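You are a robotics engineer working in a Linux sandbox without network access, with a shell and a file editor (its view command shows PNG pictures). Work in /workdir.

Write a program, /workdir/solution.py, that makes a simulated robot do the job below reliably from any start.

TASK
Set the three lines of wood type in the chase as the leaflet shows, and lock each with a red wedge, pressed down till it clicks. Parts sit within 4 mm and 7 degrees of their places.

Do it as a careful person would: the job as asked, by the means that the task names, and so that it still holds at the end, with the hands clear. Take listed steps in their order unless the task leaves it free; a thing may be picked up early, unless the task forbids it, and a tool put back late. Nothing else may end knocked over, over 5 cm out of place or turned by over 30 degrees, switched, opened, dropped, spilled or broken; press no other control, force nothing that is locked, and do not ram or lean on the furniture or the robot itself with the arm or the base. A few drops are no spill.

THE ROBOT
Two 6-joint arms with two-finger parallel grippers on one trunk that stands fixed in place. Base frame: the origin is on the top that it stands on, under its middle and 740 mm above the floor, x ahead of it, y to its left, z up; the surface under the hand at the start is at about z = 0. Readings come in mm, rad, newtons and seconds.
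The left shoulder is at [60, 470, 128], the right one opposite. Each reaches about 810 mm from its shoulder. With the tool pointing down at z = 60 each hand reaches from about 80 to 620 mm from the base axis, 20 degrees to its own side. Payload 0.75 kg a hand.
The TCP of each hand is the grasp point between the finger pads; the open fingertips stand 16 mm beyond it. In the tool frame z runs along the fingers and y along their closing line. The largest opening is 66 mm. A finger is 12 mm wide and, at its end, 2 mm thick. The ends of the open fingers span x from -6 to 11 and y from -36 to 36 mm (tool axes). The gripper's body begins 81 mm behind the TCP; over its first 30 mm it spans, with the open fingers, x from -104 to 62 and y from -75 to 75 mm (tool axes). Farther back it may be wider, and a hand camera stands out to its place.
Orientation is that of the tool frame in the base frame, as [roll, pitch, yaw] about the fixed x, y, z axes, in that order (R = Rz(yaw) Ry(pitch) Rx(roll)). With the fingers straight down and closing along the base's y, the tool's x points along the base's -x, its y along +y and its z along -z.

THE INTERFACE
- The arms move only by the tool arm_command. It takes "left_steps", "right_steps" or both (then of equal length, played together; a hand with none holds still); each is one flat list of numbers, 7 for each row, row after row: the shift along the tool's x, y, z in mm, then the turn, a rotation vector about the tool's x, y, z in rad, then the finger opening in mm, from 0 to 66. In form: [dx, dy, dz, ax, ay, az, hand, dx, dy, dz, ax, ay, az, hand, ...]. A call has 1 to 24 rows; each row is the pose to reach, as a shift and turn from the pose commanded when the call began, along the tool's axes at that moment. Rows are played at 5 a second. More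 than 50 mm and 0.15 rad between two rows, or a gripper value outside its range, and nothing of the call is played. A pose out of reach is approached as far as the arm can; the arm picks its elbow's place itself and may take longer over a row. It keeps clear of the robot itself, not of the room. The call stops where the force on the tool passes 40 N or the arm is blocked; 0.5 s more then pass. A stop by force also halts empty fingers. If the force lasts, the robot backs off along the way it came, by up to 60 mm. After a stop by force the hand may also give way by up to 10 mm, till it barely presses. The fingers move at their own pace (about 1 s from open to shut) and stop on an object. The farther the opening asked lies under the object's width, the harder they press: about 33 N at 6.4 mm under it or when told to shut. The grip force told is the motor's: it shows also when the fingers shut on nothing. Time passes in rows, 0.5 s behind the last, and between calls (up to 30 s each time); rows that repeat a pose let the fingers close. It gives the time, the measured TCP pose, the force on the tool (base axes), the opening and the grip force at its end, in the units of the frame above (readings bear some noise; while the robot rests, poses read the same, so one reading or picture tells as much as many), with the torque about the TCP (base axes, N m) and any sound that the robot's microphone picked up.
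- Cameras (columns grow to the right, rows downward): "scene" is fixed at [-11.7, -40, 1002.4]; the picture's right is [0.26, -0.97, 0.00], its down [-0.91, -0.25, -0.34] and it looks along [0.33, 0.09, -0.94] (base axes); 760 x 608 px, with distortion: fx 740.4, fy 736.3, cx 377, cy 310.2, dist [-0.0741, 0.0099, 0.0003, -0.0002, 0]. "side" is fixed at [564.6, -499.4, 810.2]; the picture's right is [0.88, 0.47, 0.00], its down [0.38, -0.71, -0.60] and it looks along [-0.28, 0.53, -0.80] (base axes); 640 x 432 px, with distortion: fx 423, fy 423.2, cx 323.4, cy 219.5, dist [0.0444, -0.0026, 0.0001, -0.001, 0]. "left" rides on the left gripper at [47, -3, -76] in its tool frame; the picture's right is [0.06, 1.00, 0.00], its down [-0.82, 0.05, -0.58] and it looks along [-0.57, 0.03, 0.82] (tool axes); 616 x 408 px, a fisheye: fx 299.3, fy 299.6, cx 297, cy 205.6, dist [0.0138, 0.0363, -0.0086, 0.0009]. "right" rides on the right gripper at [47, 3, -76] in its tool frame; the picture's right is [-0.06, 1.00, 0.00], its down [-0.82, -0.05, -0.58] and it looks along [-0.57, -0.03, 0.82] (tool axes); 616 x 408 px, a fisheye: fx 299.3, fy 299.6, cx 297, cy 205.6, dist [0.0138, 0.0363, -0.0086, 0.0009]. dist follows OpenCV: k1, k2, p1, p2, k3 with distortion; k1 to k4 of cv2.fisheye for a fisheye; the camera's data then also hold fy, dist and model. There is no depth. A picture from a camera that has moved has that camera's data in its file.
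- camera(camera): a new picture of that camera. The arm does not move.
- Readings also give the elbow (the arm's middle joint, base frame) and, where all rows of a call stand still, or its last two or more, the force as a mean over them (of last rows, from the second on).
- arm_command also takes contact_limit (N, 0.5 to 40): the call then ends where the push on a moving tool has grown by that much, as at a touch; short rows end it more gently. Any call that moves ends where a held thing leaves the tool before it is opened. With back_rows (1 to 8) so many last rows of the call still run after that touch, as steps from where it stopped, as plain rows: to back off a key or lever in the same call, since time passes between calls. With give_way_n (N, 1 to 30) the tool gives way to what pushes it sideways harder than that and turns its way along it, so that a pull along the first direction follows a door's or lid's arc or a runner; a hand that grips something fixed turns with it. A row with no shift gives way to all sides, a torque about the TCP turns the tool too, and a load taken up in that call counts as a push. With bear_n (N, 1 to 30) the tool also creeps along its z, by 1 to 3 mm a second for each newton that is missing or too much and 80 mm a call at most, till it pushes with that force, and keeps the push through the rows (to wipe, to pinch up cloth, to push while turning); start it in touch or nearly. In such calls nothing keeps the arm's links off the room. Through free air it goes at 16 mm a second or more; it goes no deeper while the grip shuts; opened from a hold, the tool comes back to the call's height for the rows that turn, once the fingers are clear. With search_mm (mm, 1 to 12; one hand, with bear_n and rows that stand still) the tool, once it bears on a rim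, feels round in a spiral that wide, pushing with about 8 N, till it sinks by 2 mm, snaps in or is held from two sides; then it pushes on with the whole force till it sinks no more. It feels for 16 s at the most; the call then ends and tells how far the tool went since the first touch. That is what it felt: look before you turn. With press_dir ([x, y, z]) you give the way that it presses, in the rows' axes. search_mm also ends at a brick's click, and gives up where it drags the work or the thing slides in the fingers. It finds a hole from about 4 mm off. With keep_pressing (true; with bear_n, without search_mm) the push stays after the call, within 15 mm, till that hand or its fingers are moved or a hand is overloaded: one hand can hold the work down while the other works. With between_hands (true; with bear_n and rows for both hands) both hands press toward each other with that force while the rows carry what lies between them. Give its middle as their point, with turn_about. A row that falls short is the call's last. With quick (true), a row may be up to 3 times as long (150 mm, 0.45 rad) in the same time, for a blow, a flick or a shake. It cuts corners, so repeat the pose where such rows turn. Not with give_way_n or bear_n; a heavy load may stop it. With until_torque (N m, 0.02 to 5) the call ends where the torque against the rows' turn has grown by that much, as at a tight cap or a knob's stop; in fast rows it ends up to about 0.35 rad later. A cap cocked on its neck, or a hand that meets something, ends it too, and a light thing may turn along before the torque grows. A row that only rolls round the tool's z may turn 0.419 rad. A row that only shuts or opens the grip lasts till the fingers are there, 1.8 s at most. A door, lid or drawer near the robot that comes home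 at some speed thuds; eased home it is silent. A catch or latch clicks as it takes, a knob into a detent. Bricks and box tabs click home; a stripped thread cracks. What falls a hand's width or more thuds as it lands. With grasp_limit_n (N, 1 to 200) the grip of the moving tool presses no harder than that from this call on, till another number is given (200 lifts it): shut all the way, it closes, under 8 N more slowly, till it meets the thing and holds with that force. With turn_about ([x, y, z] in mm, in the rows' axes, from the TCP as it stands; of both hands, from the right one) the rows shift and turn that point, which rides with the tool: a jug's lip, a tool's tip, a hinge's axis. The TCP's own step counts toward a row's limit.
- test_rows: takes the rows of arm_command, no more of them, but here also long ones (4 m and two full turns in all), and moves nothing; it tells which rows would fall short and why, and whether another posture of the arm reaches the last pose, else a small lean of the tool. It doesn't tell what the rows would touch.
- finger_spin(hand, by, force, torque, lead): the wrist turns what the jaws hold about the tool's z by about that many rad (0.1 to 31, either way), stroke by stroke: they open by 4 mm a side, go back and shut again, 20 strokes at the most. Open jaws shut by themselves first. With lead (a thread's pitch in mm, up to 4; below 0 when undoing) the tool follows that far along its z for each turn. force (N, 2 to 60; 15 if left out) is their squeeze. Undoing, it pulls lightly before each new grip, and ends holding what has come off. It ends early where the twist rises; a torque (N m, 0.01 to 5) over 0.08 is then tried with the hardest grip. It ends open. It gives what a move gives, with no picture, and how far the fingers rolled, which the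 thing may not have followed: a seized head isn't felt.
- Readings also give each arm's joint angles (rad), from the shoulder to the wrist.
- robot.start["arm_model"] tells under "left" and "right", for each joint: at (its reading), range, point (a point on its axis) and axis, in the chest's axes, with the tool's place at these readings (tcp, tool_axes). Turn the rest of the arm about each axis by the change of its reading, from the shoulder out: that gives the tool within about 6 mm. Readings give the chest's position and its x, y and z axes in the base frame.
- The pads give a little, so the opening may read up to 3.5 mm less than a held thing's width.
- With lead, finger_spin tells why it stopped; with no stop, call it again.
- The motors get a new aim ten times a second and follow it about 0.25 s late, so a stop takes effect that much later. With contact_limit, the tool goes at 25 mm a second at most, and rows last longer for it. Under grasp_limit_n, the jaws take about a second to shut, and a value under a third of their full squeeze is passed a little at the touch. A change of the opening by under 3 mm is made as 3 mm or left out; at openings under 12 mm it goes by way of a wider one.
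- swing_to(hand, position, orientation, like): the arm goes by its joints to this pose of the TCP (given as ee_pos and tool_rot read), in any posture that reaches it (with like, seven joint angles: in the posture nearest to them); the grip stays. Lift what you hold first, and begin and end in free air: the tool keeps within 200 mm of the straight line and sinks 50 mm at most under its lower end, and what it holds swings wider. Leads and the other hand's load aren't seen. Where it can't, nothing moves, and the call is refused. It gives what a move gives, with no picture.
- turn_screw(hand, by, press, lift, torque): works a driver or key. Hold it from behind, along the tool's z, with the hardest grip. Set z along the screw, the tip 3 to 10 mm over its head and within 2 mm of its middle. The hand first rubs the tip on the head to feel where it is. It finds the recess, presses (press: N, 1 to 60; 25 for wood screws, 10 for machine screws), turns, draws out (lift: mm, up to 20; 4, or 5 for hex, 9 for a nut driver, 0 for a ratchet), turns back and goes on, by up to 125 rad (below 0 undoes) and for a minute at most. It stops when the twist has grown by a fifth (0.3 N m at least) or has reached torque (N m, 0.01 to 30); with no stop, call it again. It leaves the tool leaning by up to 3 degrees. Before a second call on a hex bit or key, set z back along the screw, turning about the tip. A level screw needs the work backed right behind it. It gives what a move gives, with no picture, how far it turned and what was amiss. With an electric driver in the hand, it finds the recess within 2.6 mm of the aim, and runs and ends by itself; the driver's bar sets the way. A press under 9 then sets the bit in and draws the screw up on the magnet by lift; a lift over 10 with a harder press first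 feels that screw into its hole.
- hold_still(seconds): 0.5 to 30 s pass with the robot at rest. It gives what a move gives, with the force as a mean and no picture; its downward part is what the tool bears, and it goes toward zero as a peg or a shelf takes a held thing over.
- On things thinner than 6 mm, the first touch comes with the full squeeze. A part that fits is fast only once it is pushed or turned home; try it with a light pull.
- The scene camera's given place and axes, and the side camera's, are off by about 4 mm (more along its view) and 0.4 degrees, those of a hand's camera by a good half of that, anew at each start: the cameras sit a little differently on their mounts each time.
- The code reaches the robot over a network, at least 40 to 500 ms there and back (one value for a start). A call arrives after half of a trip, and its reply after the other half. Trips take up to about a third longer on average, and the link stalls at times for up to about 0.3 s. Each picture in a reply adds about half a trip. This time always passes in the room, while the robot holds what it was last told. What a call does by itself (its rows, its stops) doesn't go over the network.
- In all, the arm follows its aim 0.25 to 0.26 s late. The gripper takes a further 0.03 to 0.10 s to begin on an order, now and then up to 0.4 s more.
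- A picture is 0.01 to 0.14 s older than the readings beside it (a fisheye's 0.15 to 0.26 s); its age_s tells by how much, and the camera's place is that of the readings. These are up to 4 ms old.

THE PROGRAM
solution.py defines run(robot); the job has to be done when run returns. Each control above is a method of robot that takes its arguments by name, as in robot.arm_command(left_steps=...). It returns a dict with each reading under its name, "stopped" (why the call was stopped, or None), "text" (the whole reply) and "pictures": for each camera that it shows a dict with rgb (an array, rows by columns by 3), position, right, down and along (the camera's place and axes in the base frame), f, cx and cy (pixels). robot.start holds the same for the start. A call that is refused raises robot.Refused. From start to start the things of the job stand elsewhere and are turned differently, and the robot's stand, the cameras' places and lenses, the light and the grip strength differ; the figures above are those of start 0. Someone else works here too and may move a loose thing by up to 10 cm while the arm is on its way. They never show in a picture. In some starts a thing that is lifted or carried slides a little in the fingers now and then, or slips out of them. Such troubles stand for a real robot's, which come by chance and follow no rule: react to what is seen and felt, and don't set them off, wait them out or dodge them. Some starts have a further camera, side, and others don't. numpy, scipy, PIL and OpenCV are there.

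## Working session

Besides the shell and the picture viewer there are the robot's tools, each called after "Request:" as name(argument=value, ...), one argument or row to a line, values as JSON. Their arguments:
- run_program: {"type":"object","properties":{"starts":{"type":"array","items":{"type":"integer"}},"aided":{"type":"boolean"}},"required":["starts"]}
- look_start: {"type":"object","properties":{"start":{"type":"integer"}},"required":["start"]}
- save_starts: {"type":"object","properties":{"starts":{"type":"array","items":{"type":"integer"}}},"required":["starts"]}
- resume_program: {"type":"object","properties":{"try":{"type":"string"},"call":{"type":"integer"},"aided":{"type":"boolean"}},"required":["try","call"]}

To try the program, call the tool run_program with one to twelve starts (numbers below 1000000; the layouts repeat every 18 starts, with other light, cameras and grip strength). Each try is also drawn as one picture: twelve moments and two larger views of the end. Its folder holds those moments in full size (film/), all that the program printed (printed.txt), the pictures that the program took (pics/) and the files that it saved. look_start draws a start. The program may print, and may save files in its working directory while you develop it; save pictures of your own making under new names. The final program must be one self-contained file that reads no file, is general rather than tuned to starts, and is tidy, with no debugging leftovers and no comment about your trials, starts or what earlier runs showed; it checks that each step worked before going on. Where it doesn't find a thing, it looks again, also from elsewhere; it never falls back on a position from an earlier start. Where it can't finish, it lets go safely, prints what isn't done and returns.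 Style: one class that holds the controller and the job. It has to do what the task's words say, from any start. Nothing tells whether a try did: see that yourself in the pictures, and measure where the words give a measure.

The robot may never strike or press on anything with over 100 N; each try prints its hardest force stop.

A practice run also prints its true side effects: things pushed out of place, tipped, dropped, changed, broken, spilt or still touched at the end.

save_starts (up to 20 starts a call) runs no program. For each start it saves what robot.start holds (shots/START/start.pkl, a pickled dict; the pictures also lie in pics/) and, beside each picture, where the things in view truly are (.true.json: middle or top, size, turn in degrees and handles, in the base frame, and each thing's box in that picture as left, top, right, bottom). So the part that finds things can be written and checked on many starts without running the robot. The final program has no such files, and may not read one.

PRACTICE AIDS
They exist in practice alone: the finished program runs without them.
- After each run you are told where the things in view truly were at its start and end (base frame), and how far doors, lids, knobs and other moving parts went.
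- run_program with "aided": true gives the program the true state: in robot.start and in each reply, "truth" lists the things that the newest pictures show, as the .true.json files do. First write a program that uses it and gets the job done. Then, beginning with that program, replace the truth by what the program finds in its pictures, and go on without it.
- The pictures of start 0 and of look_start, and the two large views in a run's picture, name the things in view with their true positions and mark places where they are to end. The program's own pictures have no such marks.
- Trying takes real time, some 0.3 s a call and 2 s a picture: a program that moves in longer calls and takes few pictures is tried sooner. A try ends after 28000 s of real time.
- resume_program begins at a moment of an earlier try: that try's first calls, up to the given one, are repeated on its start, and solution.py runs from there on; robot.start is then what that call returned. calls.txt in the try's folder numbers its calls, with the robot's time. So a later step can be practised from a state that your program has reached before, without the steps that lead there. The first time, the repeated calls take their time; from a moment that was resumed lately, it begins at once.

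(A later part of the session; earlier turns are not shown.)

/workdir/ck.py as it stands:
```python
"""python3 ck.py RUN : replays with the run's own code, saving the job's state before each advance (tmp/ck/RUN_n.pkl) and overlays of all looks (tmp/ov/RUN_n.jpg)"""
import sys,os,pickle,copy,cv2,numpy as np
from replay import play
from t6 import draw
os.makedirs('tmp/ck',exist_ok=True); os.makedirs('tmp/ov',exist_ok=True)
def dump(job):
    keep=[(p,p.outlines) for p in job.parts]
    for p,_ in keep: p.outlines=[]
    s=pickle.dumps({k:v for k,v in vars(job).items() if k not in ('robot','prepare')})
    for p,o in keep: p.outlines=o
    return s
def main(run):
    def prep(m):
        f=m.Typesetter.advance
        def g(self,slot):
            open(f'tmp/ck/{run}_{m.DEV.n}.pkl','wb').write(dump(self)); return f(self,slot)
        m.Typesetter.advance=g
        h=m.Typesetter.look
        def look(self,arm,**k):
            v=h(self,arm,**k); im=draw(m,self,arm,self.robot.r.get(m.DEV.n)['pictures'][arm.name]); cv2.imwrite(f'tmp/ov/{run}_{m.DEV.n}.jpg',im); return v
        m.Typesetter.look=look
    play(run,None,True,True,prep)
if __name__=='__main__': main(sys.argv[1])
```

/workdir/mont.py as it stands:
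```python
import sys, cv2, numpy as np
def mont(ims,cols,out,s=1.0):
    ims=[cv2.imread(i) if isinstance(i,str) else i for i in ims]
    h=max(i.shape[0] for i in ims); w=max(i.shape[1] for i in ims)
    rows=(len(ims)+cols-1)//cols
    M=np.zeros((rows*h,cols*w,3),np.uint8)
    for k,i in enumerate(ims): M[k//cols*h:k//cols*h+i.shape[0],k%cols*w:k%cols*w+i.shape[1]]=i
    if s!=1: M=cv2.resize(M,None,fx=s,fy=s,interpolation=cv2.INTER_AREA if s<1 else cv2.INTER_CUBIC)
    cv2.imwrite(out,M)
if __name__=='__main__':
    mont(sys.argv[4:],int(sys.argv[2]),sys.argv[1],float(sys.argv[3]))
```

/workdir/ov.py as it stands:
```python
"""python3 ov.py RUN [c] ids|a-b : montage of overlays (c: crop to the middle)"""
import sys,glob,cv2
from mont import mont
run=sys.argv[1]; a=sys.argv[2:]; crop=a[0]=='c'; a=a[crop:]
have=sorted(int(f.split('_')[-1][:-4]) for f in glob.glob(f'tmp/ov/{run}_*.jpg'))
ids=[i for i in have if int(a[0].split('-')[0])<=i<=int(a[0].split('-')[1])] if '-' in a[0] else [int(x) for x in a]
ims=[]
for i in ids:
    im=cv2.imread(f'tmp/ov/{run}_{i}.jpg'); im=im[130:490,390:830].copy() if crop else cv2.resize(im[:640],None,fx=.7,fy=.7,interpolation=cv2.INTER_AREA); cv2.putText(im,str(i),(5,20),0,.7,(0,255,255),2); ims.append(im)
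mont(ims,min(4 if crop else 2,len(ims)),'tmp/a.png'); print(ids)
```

```bash
cd /workdir && grep -E "FILL|XX|placed|!!|forget|search|inspected|pushed|audit|calibrated|pick|put_down" runs/013_start112/dev.txt | cut -c1-170 | head -150
```

```text
[15 33s] calibrated right fingers 4 mount [0.7 2.4 1.5] off [  3.1  57.5  44.5  12.5 -18.9  71.7]
[48 109s] calibrated left fingers 4 mount [ 1.   2.7 -0.1] off [  9.9 -27.5  -8.7 -26.  -14.3  27.8]
[69 157s] FILL 1 T
[69 157s]   pick right T [ 246. -334.   17.] up 1.0 lean 10
[78 177s]    XX pick the fingers missed the T
[78 177s]   pick right T [ 253. -329.   17.] up 1.0 lean 10
[83 185s]    XX pick the fingers missed the T
[83 185s]   pick right T [ 254. -327.   17.] up 1.0 lean 10
[88 194s]    XX pick the fingers missed the T
[88 194s]   pick right T [ 251. -329.   17.] up 1.0 lean 10
[93 202s]    XX pick the fingers missed the T
[93 202s]   pick right T [ 251. -330.   17.] up 1.0 lean 10
[110 233s]   placed T [-0.4  0.6  0.8  1.1  1.1  0.2] True chase [372.9  24.7] -81.7
[110 233s] FILL 1 E
[110 233s]   pick right E [ 416. -267.   15.] up 1.0 lean 10
[112 238s]    forget U [ 269. -276.   12.]
[114 240s]    forget A [ 410. -349.   15.]
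[127 261s]   placed E [-0.3 -0.  -0.1  0.1  0.4  0. ] True chase [373.1  24.2] -81.8
[127 261s] FILL 1 A
[127 261s]   pick right A [ 423. -337.   15.] up 1.0 lean 10
[148 305s]   placed A [-1.  -0.4 -0.1  0.5  0.1  0.6] True chase [373.5  24.1] -81.9
[148 305s] FILL 1 R
[148 305s]   pick left R [400. 341.  17.] up 1.0 lean 0
[167 341s]   placed R [-1.   0.1 -0.4  0.1  0.2 -0.2] True chase [373.3  24.8] -81.8
[167 341s] FILL 1 leaf
[167 341s]   pick left leaf [290. 388.  18.] up 1.0 lean 0
[184 370s]   placed leaf [ 0.8  0.8 -0.1 -0.5  0.5  0.3] True chase [373.3  25. ] -81.3
[184 370s] FILL 2 flower
[184 370s]   pick right flower [ 344. -262.    9.] up 1.0 lean 0
[194 392s]    forget wedge [417. 209.  12.]
[201 400s]   placed flower [-0.  -0.3 -0.1  0.1  0.4 -0.1] True chase [373.6  23.8] -81.5
[201 400s] FILL 2 G
[201 400s]   pick left G [507. 293.  12.] up 1.0 lean 10
[221 445s]   placed G [-0.7  0.3  0.3 -0.5  0.7  0.8] True chase [373.4  24. ] -81.5
[221 445s] FILL 2 L
[221 445s]   pick left L [288. 221.  18.] up 1.0 lean 0
[238 476s]   placed L [-0.4  0.6  0.1 -0.5  0.4 -0.3] True chase [373.6  23.6] -81.4
[238 476s] FILL 2 U
[238 476s]   pick right U [ 271. -266.    8.] up 1.0 lean 10
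[256 509s]   placed U [-1.8 -0.2  0.1 -0.2 -0.1 -1. ] True chase [372.6  24.5] -81.7
[256 509s] FILL 2 E
[256 509s]   pick left E [350. 372.  17.] up 1.0 lean 0
[274 541s]   placed E [-0.4  0.6 -0.5 -0.3  0.6  0.6] True chase [372.9  24.5] -81.4
[274 541s] FILL 3 C
[274 541s]   pick right C [ 404. -157.   17.] up 1.0 lean 1
[292 571s]   placed C [-0.5  0.2  0.3  0.1  0.1 -0.4] True chase [374.3  22.2] -80.6
[292 571s] FILL 3 R
[292 571s]   pick right R [ 280. -150.   14.] up 1.0 lean 0
[310 600s]   placed R [-1.   0.6  0.1  0.2 -0.1 -0.4] True chase [374.3  23. ] -81.2
[310 600s] FILL 3 E
[310 600s]   pick right E [ 362. -323.    6.] up 1.0 lean 1
[314 612s]    forget E [ 362. -323.    6.]
[314 612s]    XX pick the E is not where it was
[314 612s]   pick right E [ 364. -324.   10.] up 1.0 lean 0
[331 643s]   placed E [-1.4  0.   0.1  0.2  0.  -0.1] True chase [373.6  22. ] -80.9
[331 643s] FILL 3 A
[331 643s]   pick left A [453. 267.  17.] up 1.0 lean 0
[352 685s]   placed A [-0.4  0.4 -0.6 -0.   0.6 -0. ] True chase [374.5  24.5] -80.5
[352 685s] FILL 3 T
[352 685s]   pick left T [462. 363.  18.] up 1.0 lean 0
[368 712s]   placed T [-0.2  0.4 -0.6 -0.2  0.5  0.2] True chase [373.9  24.7] -81.0
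[368 712s] FILL 3 E
[368 712s]   pick left E [313. 273.  17.] up 1.0 lean 0
[385 745s]   placed E [-0.1  0.3 -0.3  0.1  0.6 -0. ] True chase [373.6  24.4] -81.1
[393 769s] audited [] T[ 0.1  0.2 -0.1] E[ 0.2 -0.1 -0.1] A[0.1 0.1 0.1] R[ 0.   0.4 -0.1] leaf[ 0.4  0.8 -0.1] flower[ 0.2 -0.6 -0.2] G[-0.   0.1 -0.2] L[-0.1  0.  -0.2]
[393 769s] FILL 1 wedge
[397 783s]    forget wedge [361. 299.  14.]
[403 801s]   inspected [415.1 209.4  14. ] z [0.5 0.9 0. ] 3
[403 801s]   pick left wedge [415. 209.  14.] up 0.0 lean 0
[408 815s]   put_down [435. 295.  14.] up 0.0 lean 0
[417 833s]   pick left wedge [436. 294.  14.] up 0.0 lean 50
[421 844s]   put_down [435. 295.  16.] up 1.0 lean 40
[430 861s]   pick left wedge [436. 297.  16.] up 1.0 lean 0
[447 894s]    !! None ['heard: snap']
[447 894s]   pushed True F [-2.5, 3.6, 19.4] err [-2.1 -0.3  0.4]
[451 898s]   placed wedge [-1.9 -0.3  0.  -0.   0.4  0.1] False chase [373.9  24.4] -81.4
[451 898s] FILL 2 wedge
[459 922s]   inspected [ 237.  -188.1    8. ] z [-1. -0.  0.] 2
[459 922s]   pick right wedge [ 237. -188.    8.] up 0.0 lean 10
[463 932s]   put_down [234.  98.   8.] up 0.0 lean 10
[472 947s]   pick left wedge [236. 100.   8.] up 0.0 lean 50
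[480 969s]   put_down [258. 138.  10.] up 1.0 lean 40
[489 986s]   pick left wedge [257. 136.  10.] up 1.0 lean 0
[505 1016s]    !! None ['heard: snap']
[505 1016s]   pushed True F [-4.0, 5.1, 20.8] err [-1.2 -0.1 -0. ]
[509 1020s]   placed wedge [-1.5 -0.2  0.  -0.   0.2 -0.2] False chase [373.2  24.5] -81.2
[509 1020s] FILL 3 wedge
[509 1020s]   search wedge
[518 1043s]   inspected [358.6 297.   14. ] z [0.1 1.  0. ] 2
[518 1043s]   pick left wedge [359. 297.  14.] up 0.0 lean 50
[521 1056s]    forget wedge [359. 297.  14.]
[521 1056s]    XX pick the wedge is not where it was
[521 1056s]   search wedge
[529 1077s]   inspected [358.7 297.   14. ] z [0.1 1.  0. ] 2
[529 1077s]   pick left wedge [359. 297.  14.] up 0.0 lean 50
[532 1090s]    forget wedge [359. 297.  14.]
[532 1090s]    XX pick the wedge is not where it was
[532 1090s]   search wedge
[540 1112s]   inspected [358.7 296.9  14. ] z [0. 1. 0.] 2
[540 1112s]   pick left wedge [359. 297.  14.] up 0.0 lean 50
[543 1124s]    forget wedge [359. 297.  14.]
[543 1124s]    XX pick the wedge is not where it was
[543 1124s]   search wedge
[551 1146s]   inspected [358.8 297.   14. ] z [0. 1. 0.] 2
[551 1146s]   pick left wedge [359. 297.  14.] up 0.0 lean 50
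[554 1159s]    forget wedge [359. 297.  14.]
[554 1159s]    XX pick the wedge is not where it was
[554 1159s]   search wedge
[562 1181s]   inspected [359. 297.  14.] z [0.1 1.  0. ] 2
[562 1181s]   pick left wedge [359. 297.  14.] up 0.0 lean 50
[565 1198s]    forget wedge [359. 297.  14.]
[565 1198s]    XX pick the wedge is not where it was
[565 1198s]   search wedge
[573 1219s]   inspected [359.  296.9  14. ] z [0.1 1.  0. ] 2
[573 1219s]   pick left wedge [359. 297.  14.] up 0.0 lean 50
[576 1236s]    forget wedge [359. 297.  14.]
[576 1236s]    XX pick the wedge is not where it was
[576 1236s]   search wedge
[584 1258s]   inspected [359.  297.1  14. ] z [0.1 1.  0. ] 2
[584 1258s]   pick left wedge [359. 297.  14.] up 0.0 lean 50
[587 1271s]    forget wedge [359. 297.  14.]
[587 1271s]    XX pick the wedge is not where it was
[587 1271s]   search wedge
[596 1293s]   inspected [358.9 296.9  14. ] z [0.1 1.  0. ] 2
[596 1293s]   pick left wedge [359. 297.  14.] up 0.0 lean 50
[599 1309s]    forget wedge [359. 297.  14.]
[599 1309s]    XX pick the wedge is not where it was
[599 1309s]   search wedge
[607 1330s]   inspected [359.  297.1  14. ] z [0.1 1.  0. ] 2
[607 1330s]   pick left wedge [359. 297.  14.] up 0.0 lean 50
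[610 1343s]    forget wedge [359. 297.  14.]
[610 1343s]    XX pick the wedge is not where it was
[610 1343s]   search wedge
[619 1365s]   inspected [359.  296.9  14. ] z [0.1 1.  0. ] 2
[619 1365s]   pick left wedge [359. 297.  14.] up 0.0 lean 50
[622 1378s]    forget wedge [359. 297.  14.]
[622 1378s]    XX pick the wedge is not where it was
[622 1378s]   search wedge
[631 1401s]   inspected [359.1 296.9  14. ] z [0.1 1.  0. ] 2
[631 1401s]   pick left wedge [359. 297.  14.] up 0.0 lean 50
[634 1414s]    forget wedge [359. 297.  14.]
[634 1414s]    XX pick the wedge is not where it was
[634 1414s]   search wedge
[642 1436s]   inspected [358.9 296.9  14. ] z [0.1 1.  0. ] 2
[642 1436s]   pick left wedge [359. 297.  14.] up 0.0 lean 50
[645 1448s]    forget wedge [359. 297.  14.]
[645 1448s]    XX pick the wedge is not where it was
[645 1448s]   search wedge
[654 1471s]   inspected [359.1 297.   14. ] z [0.1 1.  0. ] 2
[654 1471s]   pick left wedge [359. 297.  14.] up 0.0 lean 50
```

```bash
cd /workdir && head -110 runs/013_start112/dev.txt | grep -v travel | cut -c1-200; grep -E "^\[(51[89]|52[01]) " runs/013_start112/dev.txt | cut -c1-200
```

```text
[4 7s]     look r   miss: dtool [ 5.1 -8.8  8.9  1.8  3.   5.9] 
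[6 13s]     look r chase  miss: dtool [-23.2  20.6 -17.3  -3.1  -5.4  -1.4] 
[8 16s]     look r chase  miss: dtool [ 2.2  0.4  6.5 -0.6 -0.7 -0.3] 
[10 21s]     look r chase  miss: dtool [-0.4  3.6 12.9 -0.1 -2.1 -0.7] 
[13 28s]     look r chase  miss: dtool [ 2.5  0.7 -0.1 -1.1  0.9 -0.3] 
[15 33s]     look r chase  miss: dtool [ 0.5 -0.7  2.1 -1.5  0.6 -0.4] 
[15 33s] calibrated right fingers 4 mount [0.7 2.4 1.5] off [  3.1  57.5  44.5  12.5 -18.9  71.7]
[17 37s]     look r chase wRPTU miss: dtool [-5.5  0.3  2.7  0.1  0.6  0.5] 
[19 42s]     look r chase wRPTURC miss: dtool [-1.7 -2.2 -0.8  0.7 -0.3  0.7] 
[21 47s]     look r chase PCfE miss: dtool [ 3.4 -3.4 -6.7 -1.4 -0.5 -0.5] 
[23 52s]     look r chase CfEE miss: dtool [-0.8 -4.9  2.7  0.4  0.  -0. ] 
[25 57s]     look r  EEA miss: dtool [-0.3 -1.8 -0.3  0.4  0.1 -0.4] 
[27 62s]     look r   miss: dtool [ 0.  0.  0.  0. -0.  0.] 
[29 66s]     look r  CEA miss: dtool [ 0.9 -0.7 -2.7 -1.  -0.  -0.1] 
[31 71s]     look r  fEA miss: dtool [-0.6  0.2 -2.5 -0.8 -0.6  0.4] 
[33 75s]     look r  wTUEA miss: dtool [-1.7  1.5 -4.1  0.2 -0.2  0. ] 
[35 80s]     look r   miss:TU dtool [ 0.  0.  0. -0. -0. -0.] 
[36 80s]     look l chase  miss: dtool [ 12.1  13.3 -16.4   1.4  -1.3   1.3] 
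[39 90s]     look l chase  miss: dtool [ -0.9 -18.9  32.2   0.6  -0.4   0.4] 
[41 93s]     look l chase  miss: dtool [-0.6 -0.6 -0.3  0.5  0.7  0. ] 
[43 98s]     look l chase  miss: dtool [-0.  -1.1 -0.3 -0.7  0.7 -0.1] 
[46 105s]     look l chase  miss:R dtool [ 0.  -0.2 -0.4  0.  -0.1 -0. ] 
[48 109s]     look l chase C miss: dtool [ 0.8 -1.4 -0.6 -0.8 -0.2 -0.6] 
[48 109s] calibrated left fingers 4 mount [ 1.   2.7 -0.1] off [  9.9 -27.5  -8.7 -26.  -14.3  27.8]
[51 117s]     look l chase  miss: dtool [-0.4  0.1  0.3 -0.3  0.8 -0.2] 
[53 121s]     look l chase wEL miss: dtool [-1.1  0.6  0.1  0.1  0.4  0.1] 
[55 125s]     look l chase wwRE miss: dtool [-0.  -0.7  1.4  0.   0.1  0. ] 
[57 131s]     look l chase wwR miss: dtool [ 0.6 -1.1 -0.5 -0.1  0.   0.1] 
[59 136s]     look l  AGT miss: dtool [ 0.9 -0.3 -0.1  0.1  0.1  0.1] 
[61 141s]     look l  GT miss: dtool [ 1.  -0.7 -0.3  0.1 -0.   0.1] 
[63 145s]     look l  wRAT miss: dtool [-0.6 -0.2  0.2 -0.1 -0.2  0.1] 
[65 149s]     look l chase wEREGT miss: dtool [-1.   0.9  1.2  0.2  0.  -0.1] 
[67 153s]     look l chase LRElF miss:w dtool [-0.6  0.6  0.4  0.2  0.   0. ] 
[69 157s]     look l  EElF miss: dtool [-1.3 -0.8 -0.1 -0.3  0.6 -0. ] 
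[69 157s] FILL 1 T
[69 157s]   pick right T [ 246. -334.   17.] up 1.0 lean 10
[73 169s]     look r  Tff miss: dtool [ 1.1 -2.9 -5.   1.5  0.5  0.1] 
[74 171s]     move  err [-0.6  1.1  1. ] F [-4.4 -3.2  0. ] w 42.1
[75 171s]     look r  Tf miss: dtool [ 0.2  1.2 -1.5 -0.2 -0.1 -0. ] 
[76 174s]     move  err [-1.2 -0.1 -0. ] F [0.7 0.6 3.8] w 42.1
[78 177s]    XX pick the fingers missed the T
[78 177s]   pick right T [ 253. -329.   17.] up 1.0 lean 10
[80 180s]     look r  Tf miss: dtool [ 0.6  0.5 -1.6 -0.  -0.   0. ] 
[81 183s]     move  err [-0.3 -0.3 -0.7] F [0.4 1.5 3.8] w 42.1
[83 185s]    XX pick the fingers missed the T
[83 185s]   pick right T [ 254. -327.   17.] up 1.0 lean 10
[85 188s]     look r  Tf miss: dtool [ 0.8  0.4 -1.5 -0.  -0.   0.1] 
[86 191s]     move  err [ 1.   0.1 -0.9] F [-0.9  0.2  2.4] w 41.8
[88 194s]    XX pick the fingers missed the T
[88 194s]   pick right T [ 251. -329.   17.] up 1.0 lean 10
[90 196s]     look r  Tf miss: dtool [ 0.1 -0.1 -1.6  0.1 -0.  -0. ] 
[91 199s]     move  err [-0.5  0.9  1.2] F [0.9 0.  4.3] w 41.8
[93 202s]    XX pick the fingers missed the T
[93 202s]   pick right T [ 251. -330.   17.] up 1.0 lean 10
[95 205s]     look r  T miss: dtool [ 0.2  0.3 -1.  -0.  -0.   0. ] 
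[96 207s]     move  err [ 0.2 -0.   0.3] F [0.1 0.2 4.1] w 41.4
[97 209s]   held w 26.3 [ 1.2  0.  -0.3 -0.   0.2  0. ]
[101 222s]     look r chase  miss: dtool [ 1.8 -0.5  1.  -0.1  0.4 -0.5] ('hand', array([-0., -0.,  0.,  0., -0., -0.]))
[102 224s]     move  err [ 0.3  0.6 -2.1] F [2.2 1.  2.2] w 26.3
[103 224s]     look r chase  miss: dtool [ 0.3 -0.4 -0.6 -0.1  0.2  0.1] ('hand', array([0., 0., 0., 0., 0., 0.]))
[104 226s]     move  err [-0.1  0.2  1.6] F [-0.5  1.5  2.5] w 26.3
[105 228s]     move T err [-1.2  0.9  8.3] F [-2.7 -2.7 13. ] w 25.9
[106 230s]     move T err [-5.5  0.6  9.2] F [ 8.9 11.7  3.5] w 25.9
[109 233s]     move  err [-0.   2.  -0.2] F [ 1.1 -0.9 -4.3] w 38.2
[110 233s]     look r chase TC miss: dtool [-0.2 -0.6  0.4 -0.   0.  -0. ] 
[110 233s]   placed T [-0.4  0.6  0.8  1.1  1.1  0.2] True chase [372.9  24.7] -81.7
[110 233s] FILL 1 E
[110 233s]   pick right E [ 416. -267.   15.] up 1.0 lean 10
[112 238s]    forget U [ 269. -276.   12.]
[518 1043s]     look l  Fw miss: dtool [ 0.1  0.2 -0.1 -0.1  0.  -0.1] 
[518 1043s]   inspected [358.6 297.   14. ] z [0.1 1.  0. ] 2
[518 1043s]   pick left wedge [359. 297.  14.] up 0.0 lean 50
[520 1056s]     travel l [359. 307.  58.] err [ 0.9 -1.6  0.2]
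[521 1056s]     look l  F miss:w dtool [ 1.2  0.2 -0.3 -0.1  0.   0.2] 
[521 1056s]    forget wedge [359. 297.  14.]
[521 1056s]    XX pick the wedge is not where it was
[521 1056s]   search wedge
```

```bash
cd /workdir && grep -E "XX|placed|!!|forget|search|inspected|pushed|audit|calibrated|pick|put_down" runs/013_start113/dev.txt | cut -c1-170 | head -70; grep -E "look" runs/013_start113/dev.txt | head -24 | cut -c1-150
```

```text
[15 36s] calibrated right fingers 4 mount [-0.2  0.5  1.8] off [-17.   -0.2 -48.   22.9  61.2  54.2]
[33 81s]    forget R [ 313. -240.   17.]
[50 124s] calibrated left fingers 4 mount [-0.9  2.7  4.3] off [ 24.1  56.6  33.7 -47.3 -43.4  65.8]
[69 175s]    forget G [394. 199.  19.]
[71 181s]   pick right T [ 379. -284.   16.] up 1.0 lean 0
[89 224s]   placed T [ 0.1 -0.5 -0.4  0.5  0.1  0.1] True chase [366.  -55.5] 176.5
[89 224s]   pick right E [ 379. -366.   17.] up 1.0 lean 0
[107 268s]   placed E [ 0.   0.4 -0.4  0.  -0.  -0.4] True chase [363.8 -55.3] 176.6
[107 268s]   pick right A [ 307. -348.   18.] up 1.0 lean 1
[124 300s]   placed A [-0.7  0.4 -0.2 -0.   0.5 -0. ] True chase [364.1 -55.6] 177.0
[124 300s]   pick right R [ 304. -242.   15.] up 1.0 lean 0
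[132 319s]    forget wedge [ 313. -181.    9.]
[140 330s]   placed R [-0.8  0.8 -0.4  0.3  0.1 -0.1] True chase [364.9 -55.7] 177.3
[140 330s]   pick left leaf [292. 304.  11.] up 1.0 lean 0
[146 350s]    forget leaf [293. 302.  12.]
[146 350s]    XX pick the leaf is not where it was
[146 350s]   search leaf
[148 356s]   pick left leaf [292. 303.  15.] up 1.0 lean 0
[151 369s]    forget leaf [290. 301.  14.]
[151 369s]    XX pick the leaf is not where it was
[151 369s]   search leaf
[153 373s]   pick left leaf [291. 304.  17.] up 1.0 lean 0
[158 393s]   put_down [230. -42.  12.] up 1.0 lean 0
[167 413s]   pick right leaf [236. -41.  12.] up 1.0 lean 0
[186 452s]   placed leaf [-0.5 -0.6  0.1  0.  -0.   0.2] True chase [363.3 -55.1] 177.3
[186 452s]   pick right flower [ 289. -298.   17.] up 1.0 lean 0
[204 493s]   placed flower [-0.5 -0.5  0.3  0.2  0.3  0.2] True chase [363.4 -55. ] 177.0
[204 493s]   pick left G [382. 214.  16.] up 1.0 lean 20
[207 503s]    XX pick the G is not where it was
[207 503s]   pick left G [390. 196.  16.] up 1.0 lean 20
[226 542s]   placed G [-1.9 -0.3 -0.1  0.3  0.2  1.9] True chase [363.  -55.5] 176.3
[226 542s]   pick left L [438. 482.  18.] up 1.0 lean 20
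[230 557s]    XX pick the L is not where it was
[230 557s]   pick left L [334. 194.   8.] up 1.0 lean 20
[234 571s]    forget wedge [398. 121.  -2.]
[253 606s]   placed L [-3.   1.5 -0.  -0.7  0.9  2.4] True chase [365.  -54.8] 176.8
[253 606s]   pick right L [370. -57.  16.] up 1.0 lean 1
[271 646s]   placed L [-0.9  0.5  0.1  0.   0.6 -0.6] True chase [364.  -55.4] 176.9
[271 646s]   pick right U [ 430. -238.   19.] up 1.0 lean 0
[276 657s]    forget wedge [ 300. -180.    6.]
[291 692s]   placed U [-0.7  0.2 -0.2 -0.6  0.4 -0.5] True chase [363.8 -55.5] 177.2
[291 692s]   pick right E [ 305. -417.   18.] up 1.0 lean 0
[308 734s]   placed E [-0.8  0.5  0.2 -0.1  0.3  0.3] True chase [363.4 -55.6] 177.2
[308 734s]   pick right C [ 434. -350.   17.] up 1.0 lean 0
[325 766s]   placed C [ 0.4 -0.   0.5  0.1  0.8 -0.6] True chase [365.  -54.3] 176.7
[325 766s]   pick left R [304. 246.   7.] up 1.0 lean 2
[331 780s]    forget R [301. 238.   6.]
[331 780s]    XX pick the R is not where it was
[331 780s]   pick left R [301. 238.  10.] up 1.0 lean 0
[339 799s]    forget wedge [392. 113.  10.]
[339 799s]    XX insert the chase is not where it was
[339 799s]   put_down [301. 238.   9.] up 1.0 lean 2
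[342 810s]    XX put_down a spot is no longer free
[342 810s]   put_down [301. 238.   9.] up 1.0 lean 2
[344 814s]    XX put_down a spot is no longer free
[344 814s]   put_down [301. 238.   9.] up 1.0 lean 2
[346 818s]    XX put_down a spot is no longer free
[346 818s]   put_down [301. 238.   9.] up 1.0 lean 2
[348 822s]    XX put_down a spot is no longer free
[348 822s]   put_down [301. 238.   9.] up 1.0 lean 2
[350 826s]    XX put_down a spot is no longer free
[350 826s]   put_down [301. 238.   9.] up 1.0 lean 2
[352 829s]    XX put_down a spot is no longer free
[352 829s]   put_down [301. 238.   9.] up 1.0 lean 2
[354 833s]    XX put_down a spot is no longer free
[354 833s]   put_down [301. 238.   9.] up 1.0 lean 2
[356 837s]    XX put_down a spot is no longer free
[356 837s]   put_down [301. 238.   9.] up 1.0 lean 2
[358 840s]    XX put_down a spot is no longer free
[358 840s]   put_down [301. 238.   9.] up 1.0 lean 2
[4 8s]     look r chase  miss: dtool [ 11.8 -12.  -17.2  -0.5   3.2   3.4] 
[6 14s]     look r chase  miss: dtool [-14.2   7.3  18.1  -0.5  -2.6   3.3] 
[8 18s]     look r chase  miss: dtool [ 0.4 -1.1 -0.9 -1.2  0.2 -0.1] 
[10 23s]     look r chase  miss: dtool [ 2.3  0.5 -0.7 -1.1 -0.6 -1. ] 
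[13 31s]     look r chase  miss: dtool [ 0.3  0.8  0.6  0.3 -0.1  0.5] 
[15 36s]     look r chase  miss: dtool [-0.6  1.1 -1.1 -0.  -0.1  0.5] 
[17 40s]     look r chase wR miss: dtool [-1.7  0.5  1.1 -0.4 -0.4 -0.1] 
[19 46s]     look r chase wP miss: dtool [-2.3  2.1  1.  -0.1 -0.3  0.2] 
[21 51s]     look r chase wRfAU miss: dtool [-1.4  2.1  0.6 -0.1 -0.3  0.4] 
[23 56s]     look r chase RPfAT miss: dtool [-1.1  3.1  0.7  0.2 -0.3  0.4] 
[25 62s]     look r  UT miss: dtool [ 0.3  1.2  0.1 -0.2  0.2 -0. ] 
[27 66s]     look r   miss: dtool [-0. -0.  0. -0. -0.  0.] 
[29 71s]     look r chase UC miss: dtool [-6.  -2.8 -1.7 -0.4 -0.4  0.4] 
[31 76s]     look r chase wACEE miss:RP dtool [ 0.1 -2.  -1.6 -0.4 -0.1 -0.1] 
[33 81s]     look r chase wfACEER miss: dtool [-3.  -0.4  0.1 -0.6 -0.6  0.4] 
[35 86s]     look r  AE miss: dtool [-0.4  0.6 -0.6  0.  -0.4 -0.4] 
[36 86s]     look l   miss: dtool [-10.7   5.5  -0.7  -1.8  -2.8   5.1] 
[39 96s]     look l chase  miss: dtool [-0.9  1.6 -1.5  5.4 -0.7 -0.3] 
[41 100s]     look l chase  miss:w dtool [ 5.4  3.5 12.3 -1.4  4.2  0.9] 
[44 108s]     look l chase  miss: dtool [ 1.5 -2.5 -0.5  1.1 -2.1  0.6] 
[47 117s]     look l chase  miss:w dtool [ 1.9  0.7 -1.2  0.7 -0.9  0.7] 
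[50 124s]     look l chase R miss:w dtool [ 0.  -0.9  2.3  1.4 -0.2  1. ] 
[53 133s]     look l chase ETL miss: dtool [ 4.5  9.2 -2.8 -0.3 -0.4 -0.7] 
[55 138s]     look l chase ETLwlRG miss: dtool [ 2.8  1.6 -1.4 -0.5  0.6  0.4] 
```

```bash
cd /workdir && cat pics.py t6.py | head -60; time python3 ck.py 013_start112; python3 ov.py 013_start112 518 521
```

```text
import sys,glob
from replay import picfiles
from mont import mont
d=glob.glob(f'/workdir/runs/{sys.argv[1]}*')[0]; F=picfiles(d); a=sys.argv[2:]
ids=[i for i in F if int(a[0].split('-')[0])<=i<=int(a[0].split('-')[1])] if '-' in a[0] else [int(x) for x in a]
import cv2
ims=[]
for i in ids:
    im=cv2.imread(F[i]); im=im[:300] if 'scene' not in F[i] else im; cv2.putText(im,str(i),(5,20),0,.7,(0,255,255),2); ims.append(im)
mont(ims,min(3,len(ims)),'/workdir/tmp/a.png'); print(ids)
import sys,numpy as np,cv2
from replay import play
from mont import mont
def draw(m,job,arm,img):
    view=m.make_view(img); im=np.ascontiguousarray(img['rgb'][...,::-1]); im=cv2.resize(im,None,fx=2,fy=2)
    for p in job.parts:
        F=job.between(arm.camera,p)
        if F[2,3]<10 or np.linalg.norm(F[:3,3])>330: continue
        C=m.corners_of(p.kind); px=m.project(view,F,C)*2+.5
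        for i in range(len(C)):
            for j in range(i):
                if ((abs(C[i]-C[j])>1e-6).sum()==1 and not (p.kind=='wedge' and C[i,0]!=C[j,0] and i%3==1)) or (p.kind=='wedge' and i%3==2 and j==i-1): cv2.line(im,tuple(px[i].round().astype(int)),tuple(px[j].round().astype(int)),(0,255,0) if p.sighted else (0,0,255),1)
        cv2.putText(im,p.kind[:2],tuple(px[0].astype(int)),0,.5,(255,255,0),1)
    E=m.chase_edges(job.between(job.chase,arm.camera)[:3,3])
    for q in m.project(view,job.between(arm.camera,job.chase),E[:,:3])*2+.5: cv2.circle(im,tuple(q.round().astype(int)),1,(255,255,0),-1)
    for q in m.project(view,job.between(arm.camera,arm.tool),m.finger_edges(arm.width)[:,:3])*2+.5: cv2.circle(im,tuple(q.round().astype(int)),1,(0,255,255),-1)
    return im
def overlay(run,ids,own=True,crop=(0,520,250,950),hook=None,cols=3):
    ims=[]
    def prep(m):
        f=m.Typesetter.look
        def g(self,arm,**k):
            v=f(self,arm,**k)
            if m.DEV.n in ids:
                pic=self.robot.r.get(m.DEV.n)['pictures'][arm.name]
                im=draw(m,self,arm,pic)[crop[0]:crop[1],crop[2]:crop[3]].copy(); cv2.putText(im,str(m.DEV.n),(5,20),0,.7,(0,255,255),2); ims.append(im)
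                if hook: hook(m,self,arm,v)
            return v
        m.Typesetter.look=g
    r=play(run,max(ids),own,True,prep)
    mont(ims,min(cols,len(ims)),'/workdir/tmp/a.png'); return r
if __name__=='__main__':
    def hook(m,job,arm,v):
        if arm.held:
            p=arm.held; face=job.between(arm.camera,p)@m.shift(0,0,m.FACE)
            s,_,f=m.search_glyphs(v,face,(p.kind,),8,(-.12,0,.12))[0]; a=m.align_glyph(v,f,p.kind)
            print(m.DEV.n,p.kind,'search',s,m.twist_of(m.inv(face)@f),'align',a.score,'mount',job.state[arm.camera.index][:3],job.between(arm.tool,p)[:3,3])
    overlay(sys.argv[1],[int(a) for a in sys.argv[2:]],hook=hook)
Stopped: the wedge of line 3 could not be set: the wedge is not where it was
Not done: the wedge of line 3.
[670 1526s] END done 18 cpu 333 troubles 20
[518, 521]
real	3m21.519s
user	5m33.177s
sys	0m1.137s
```

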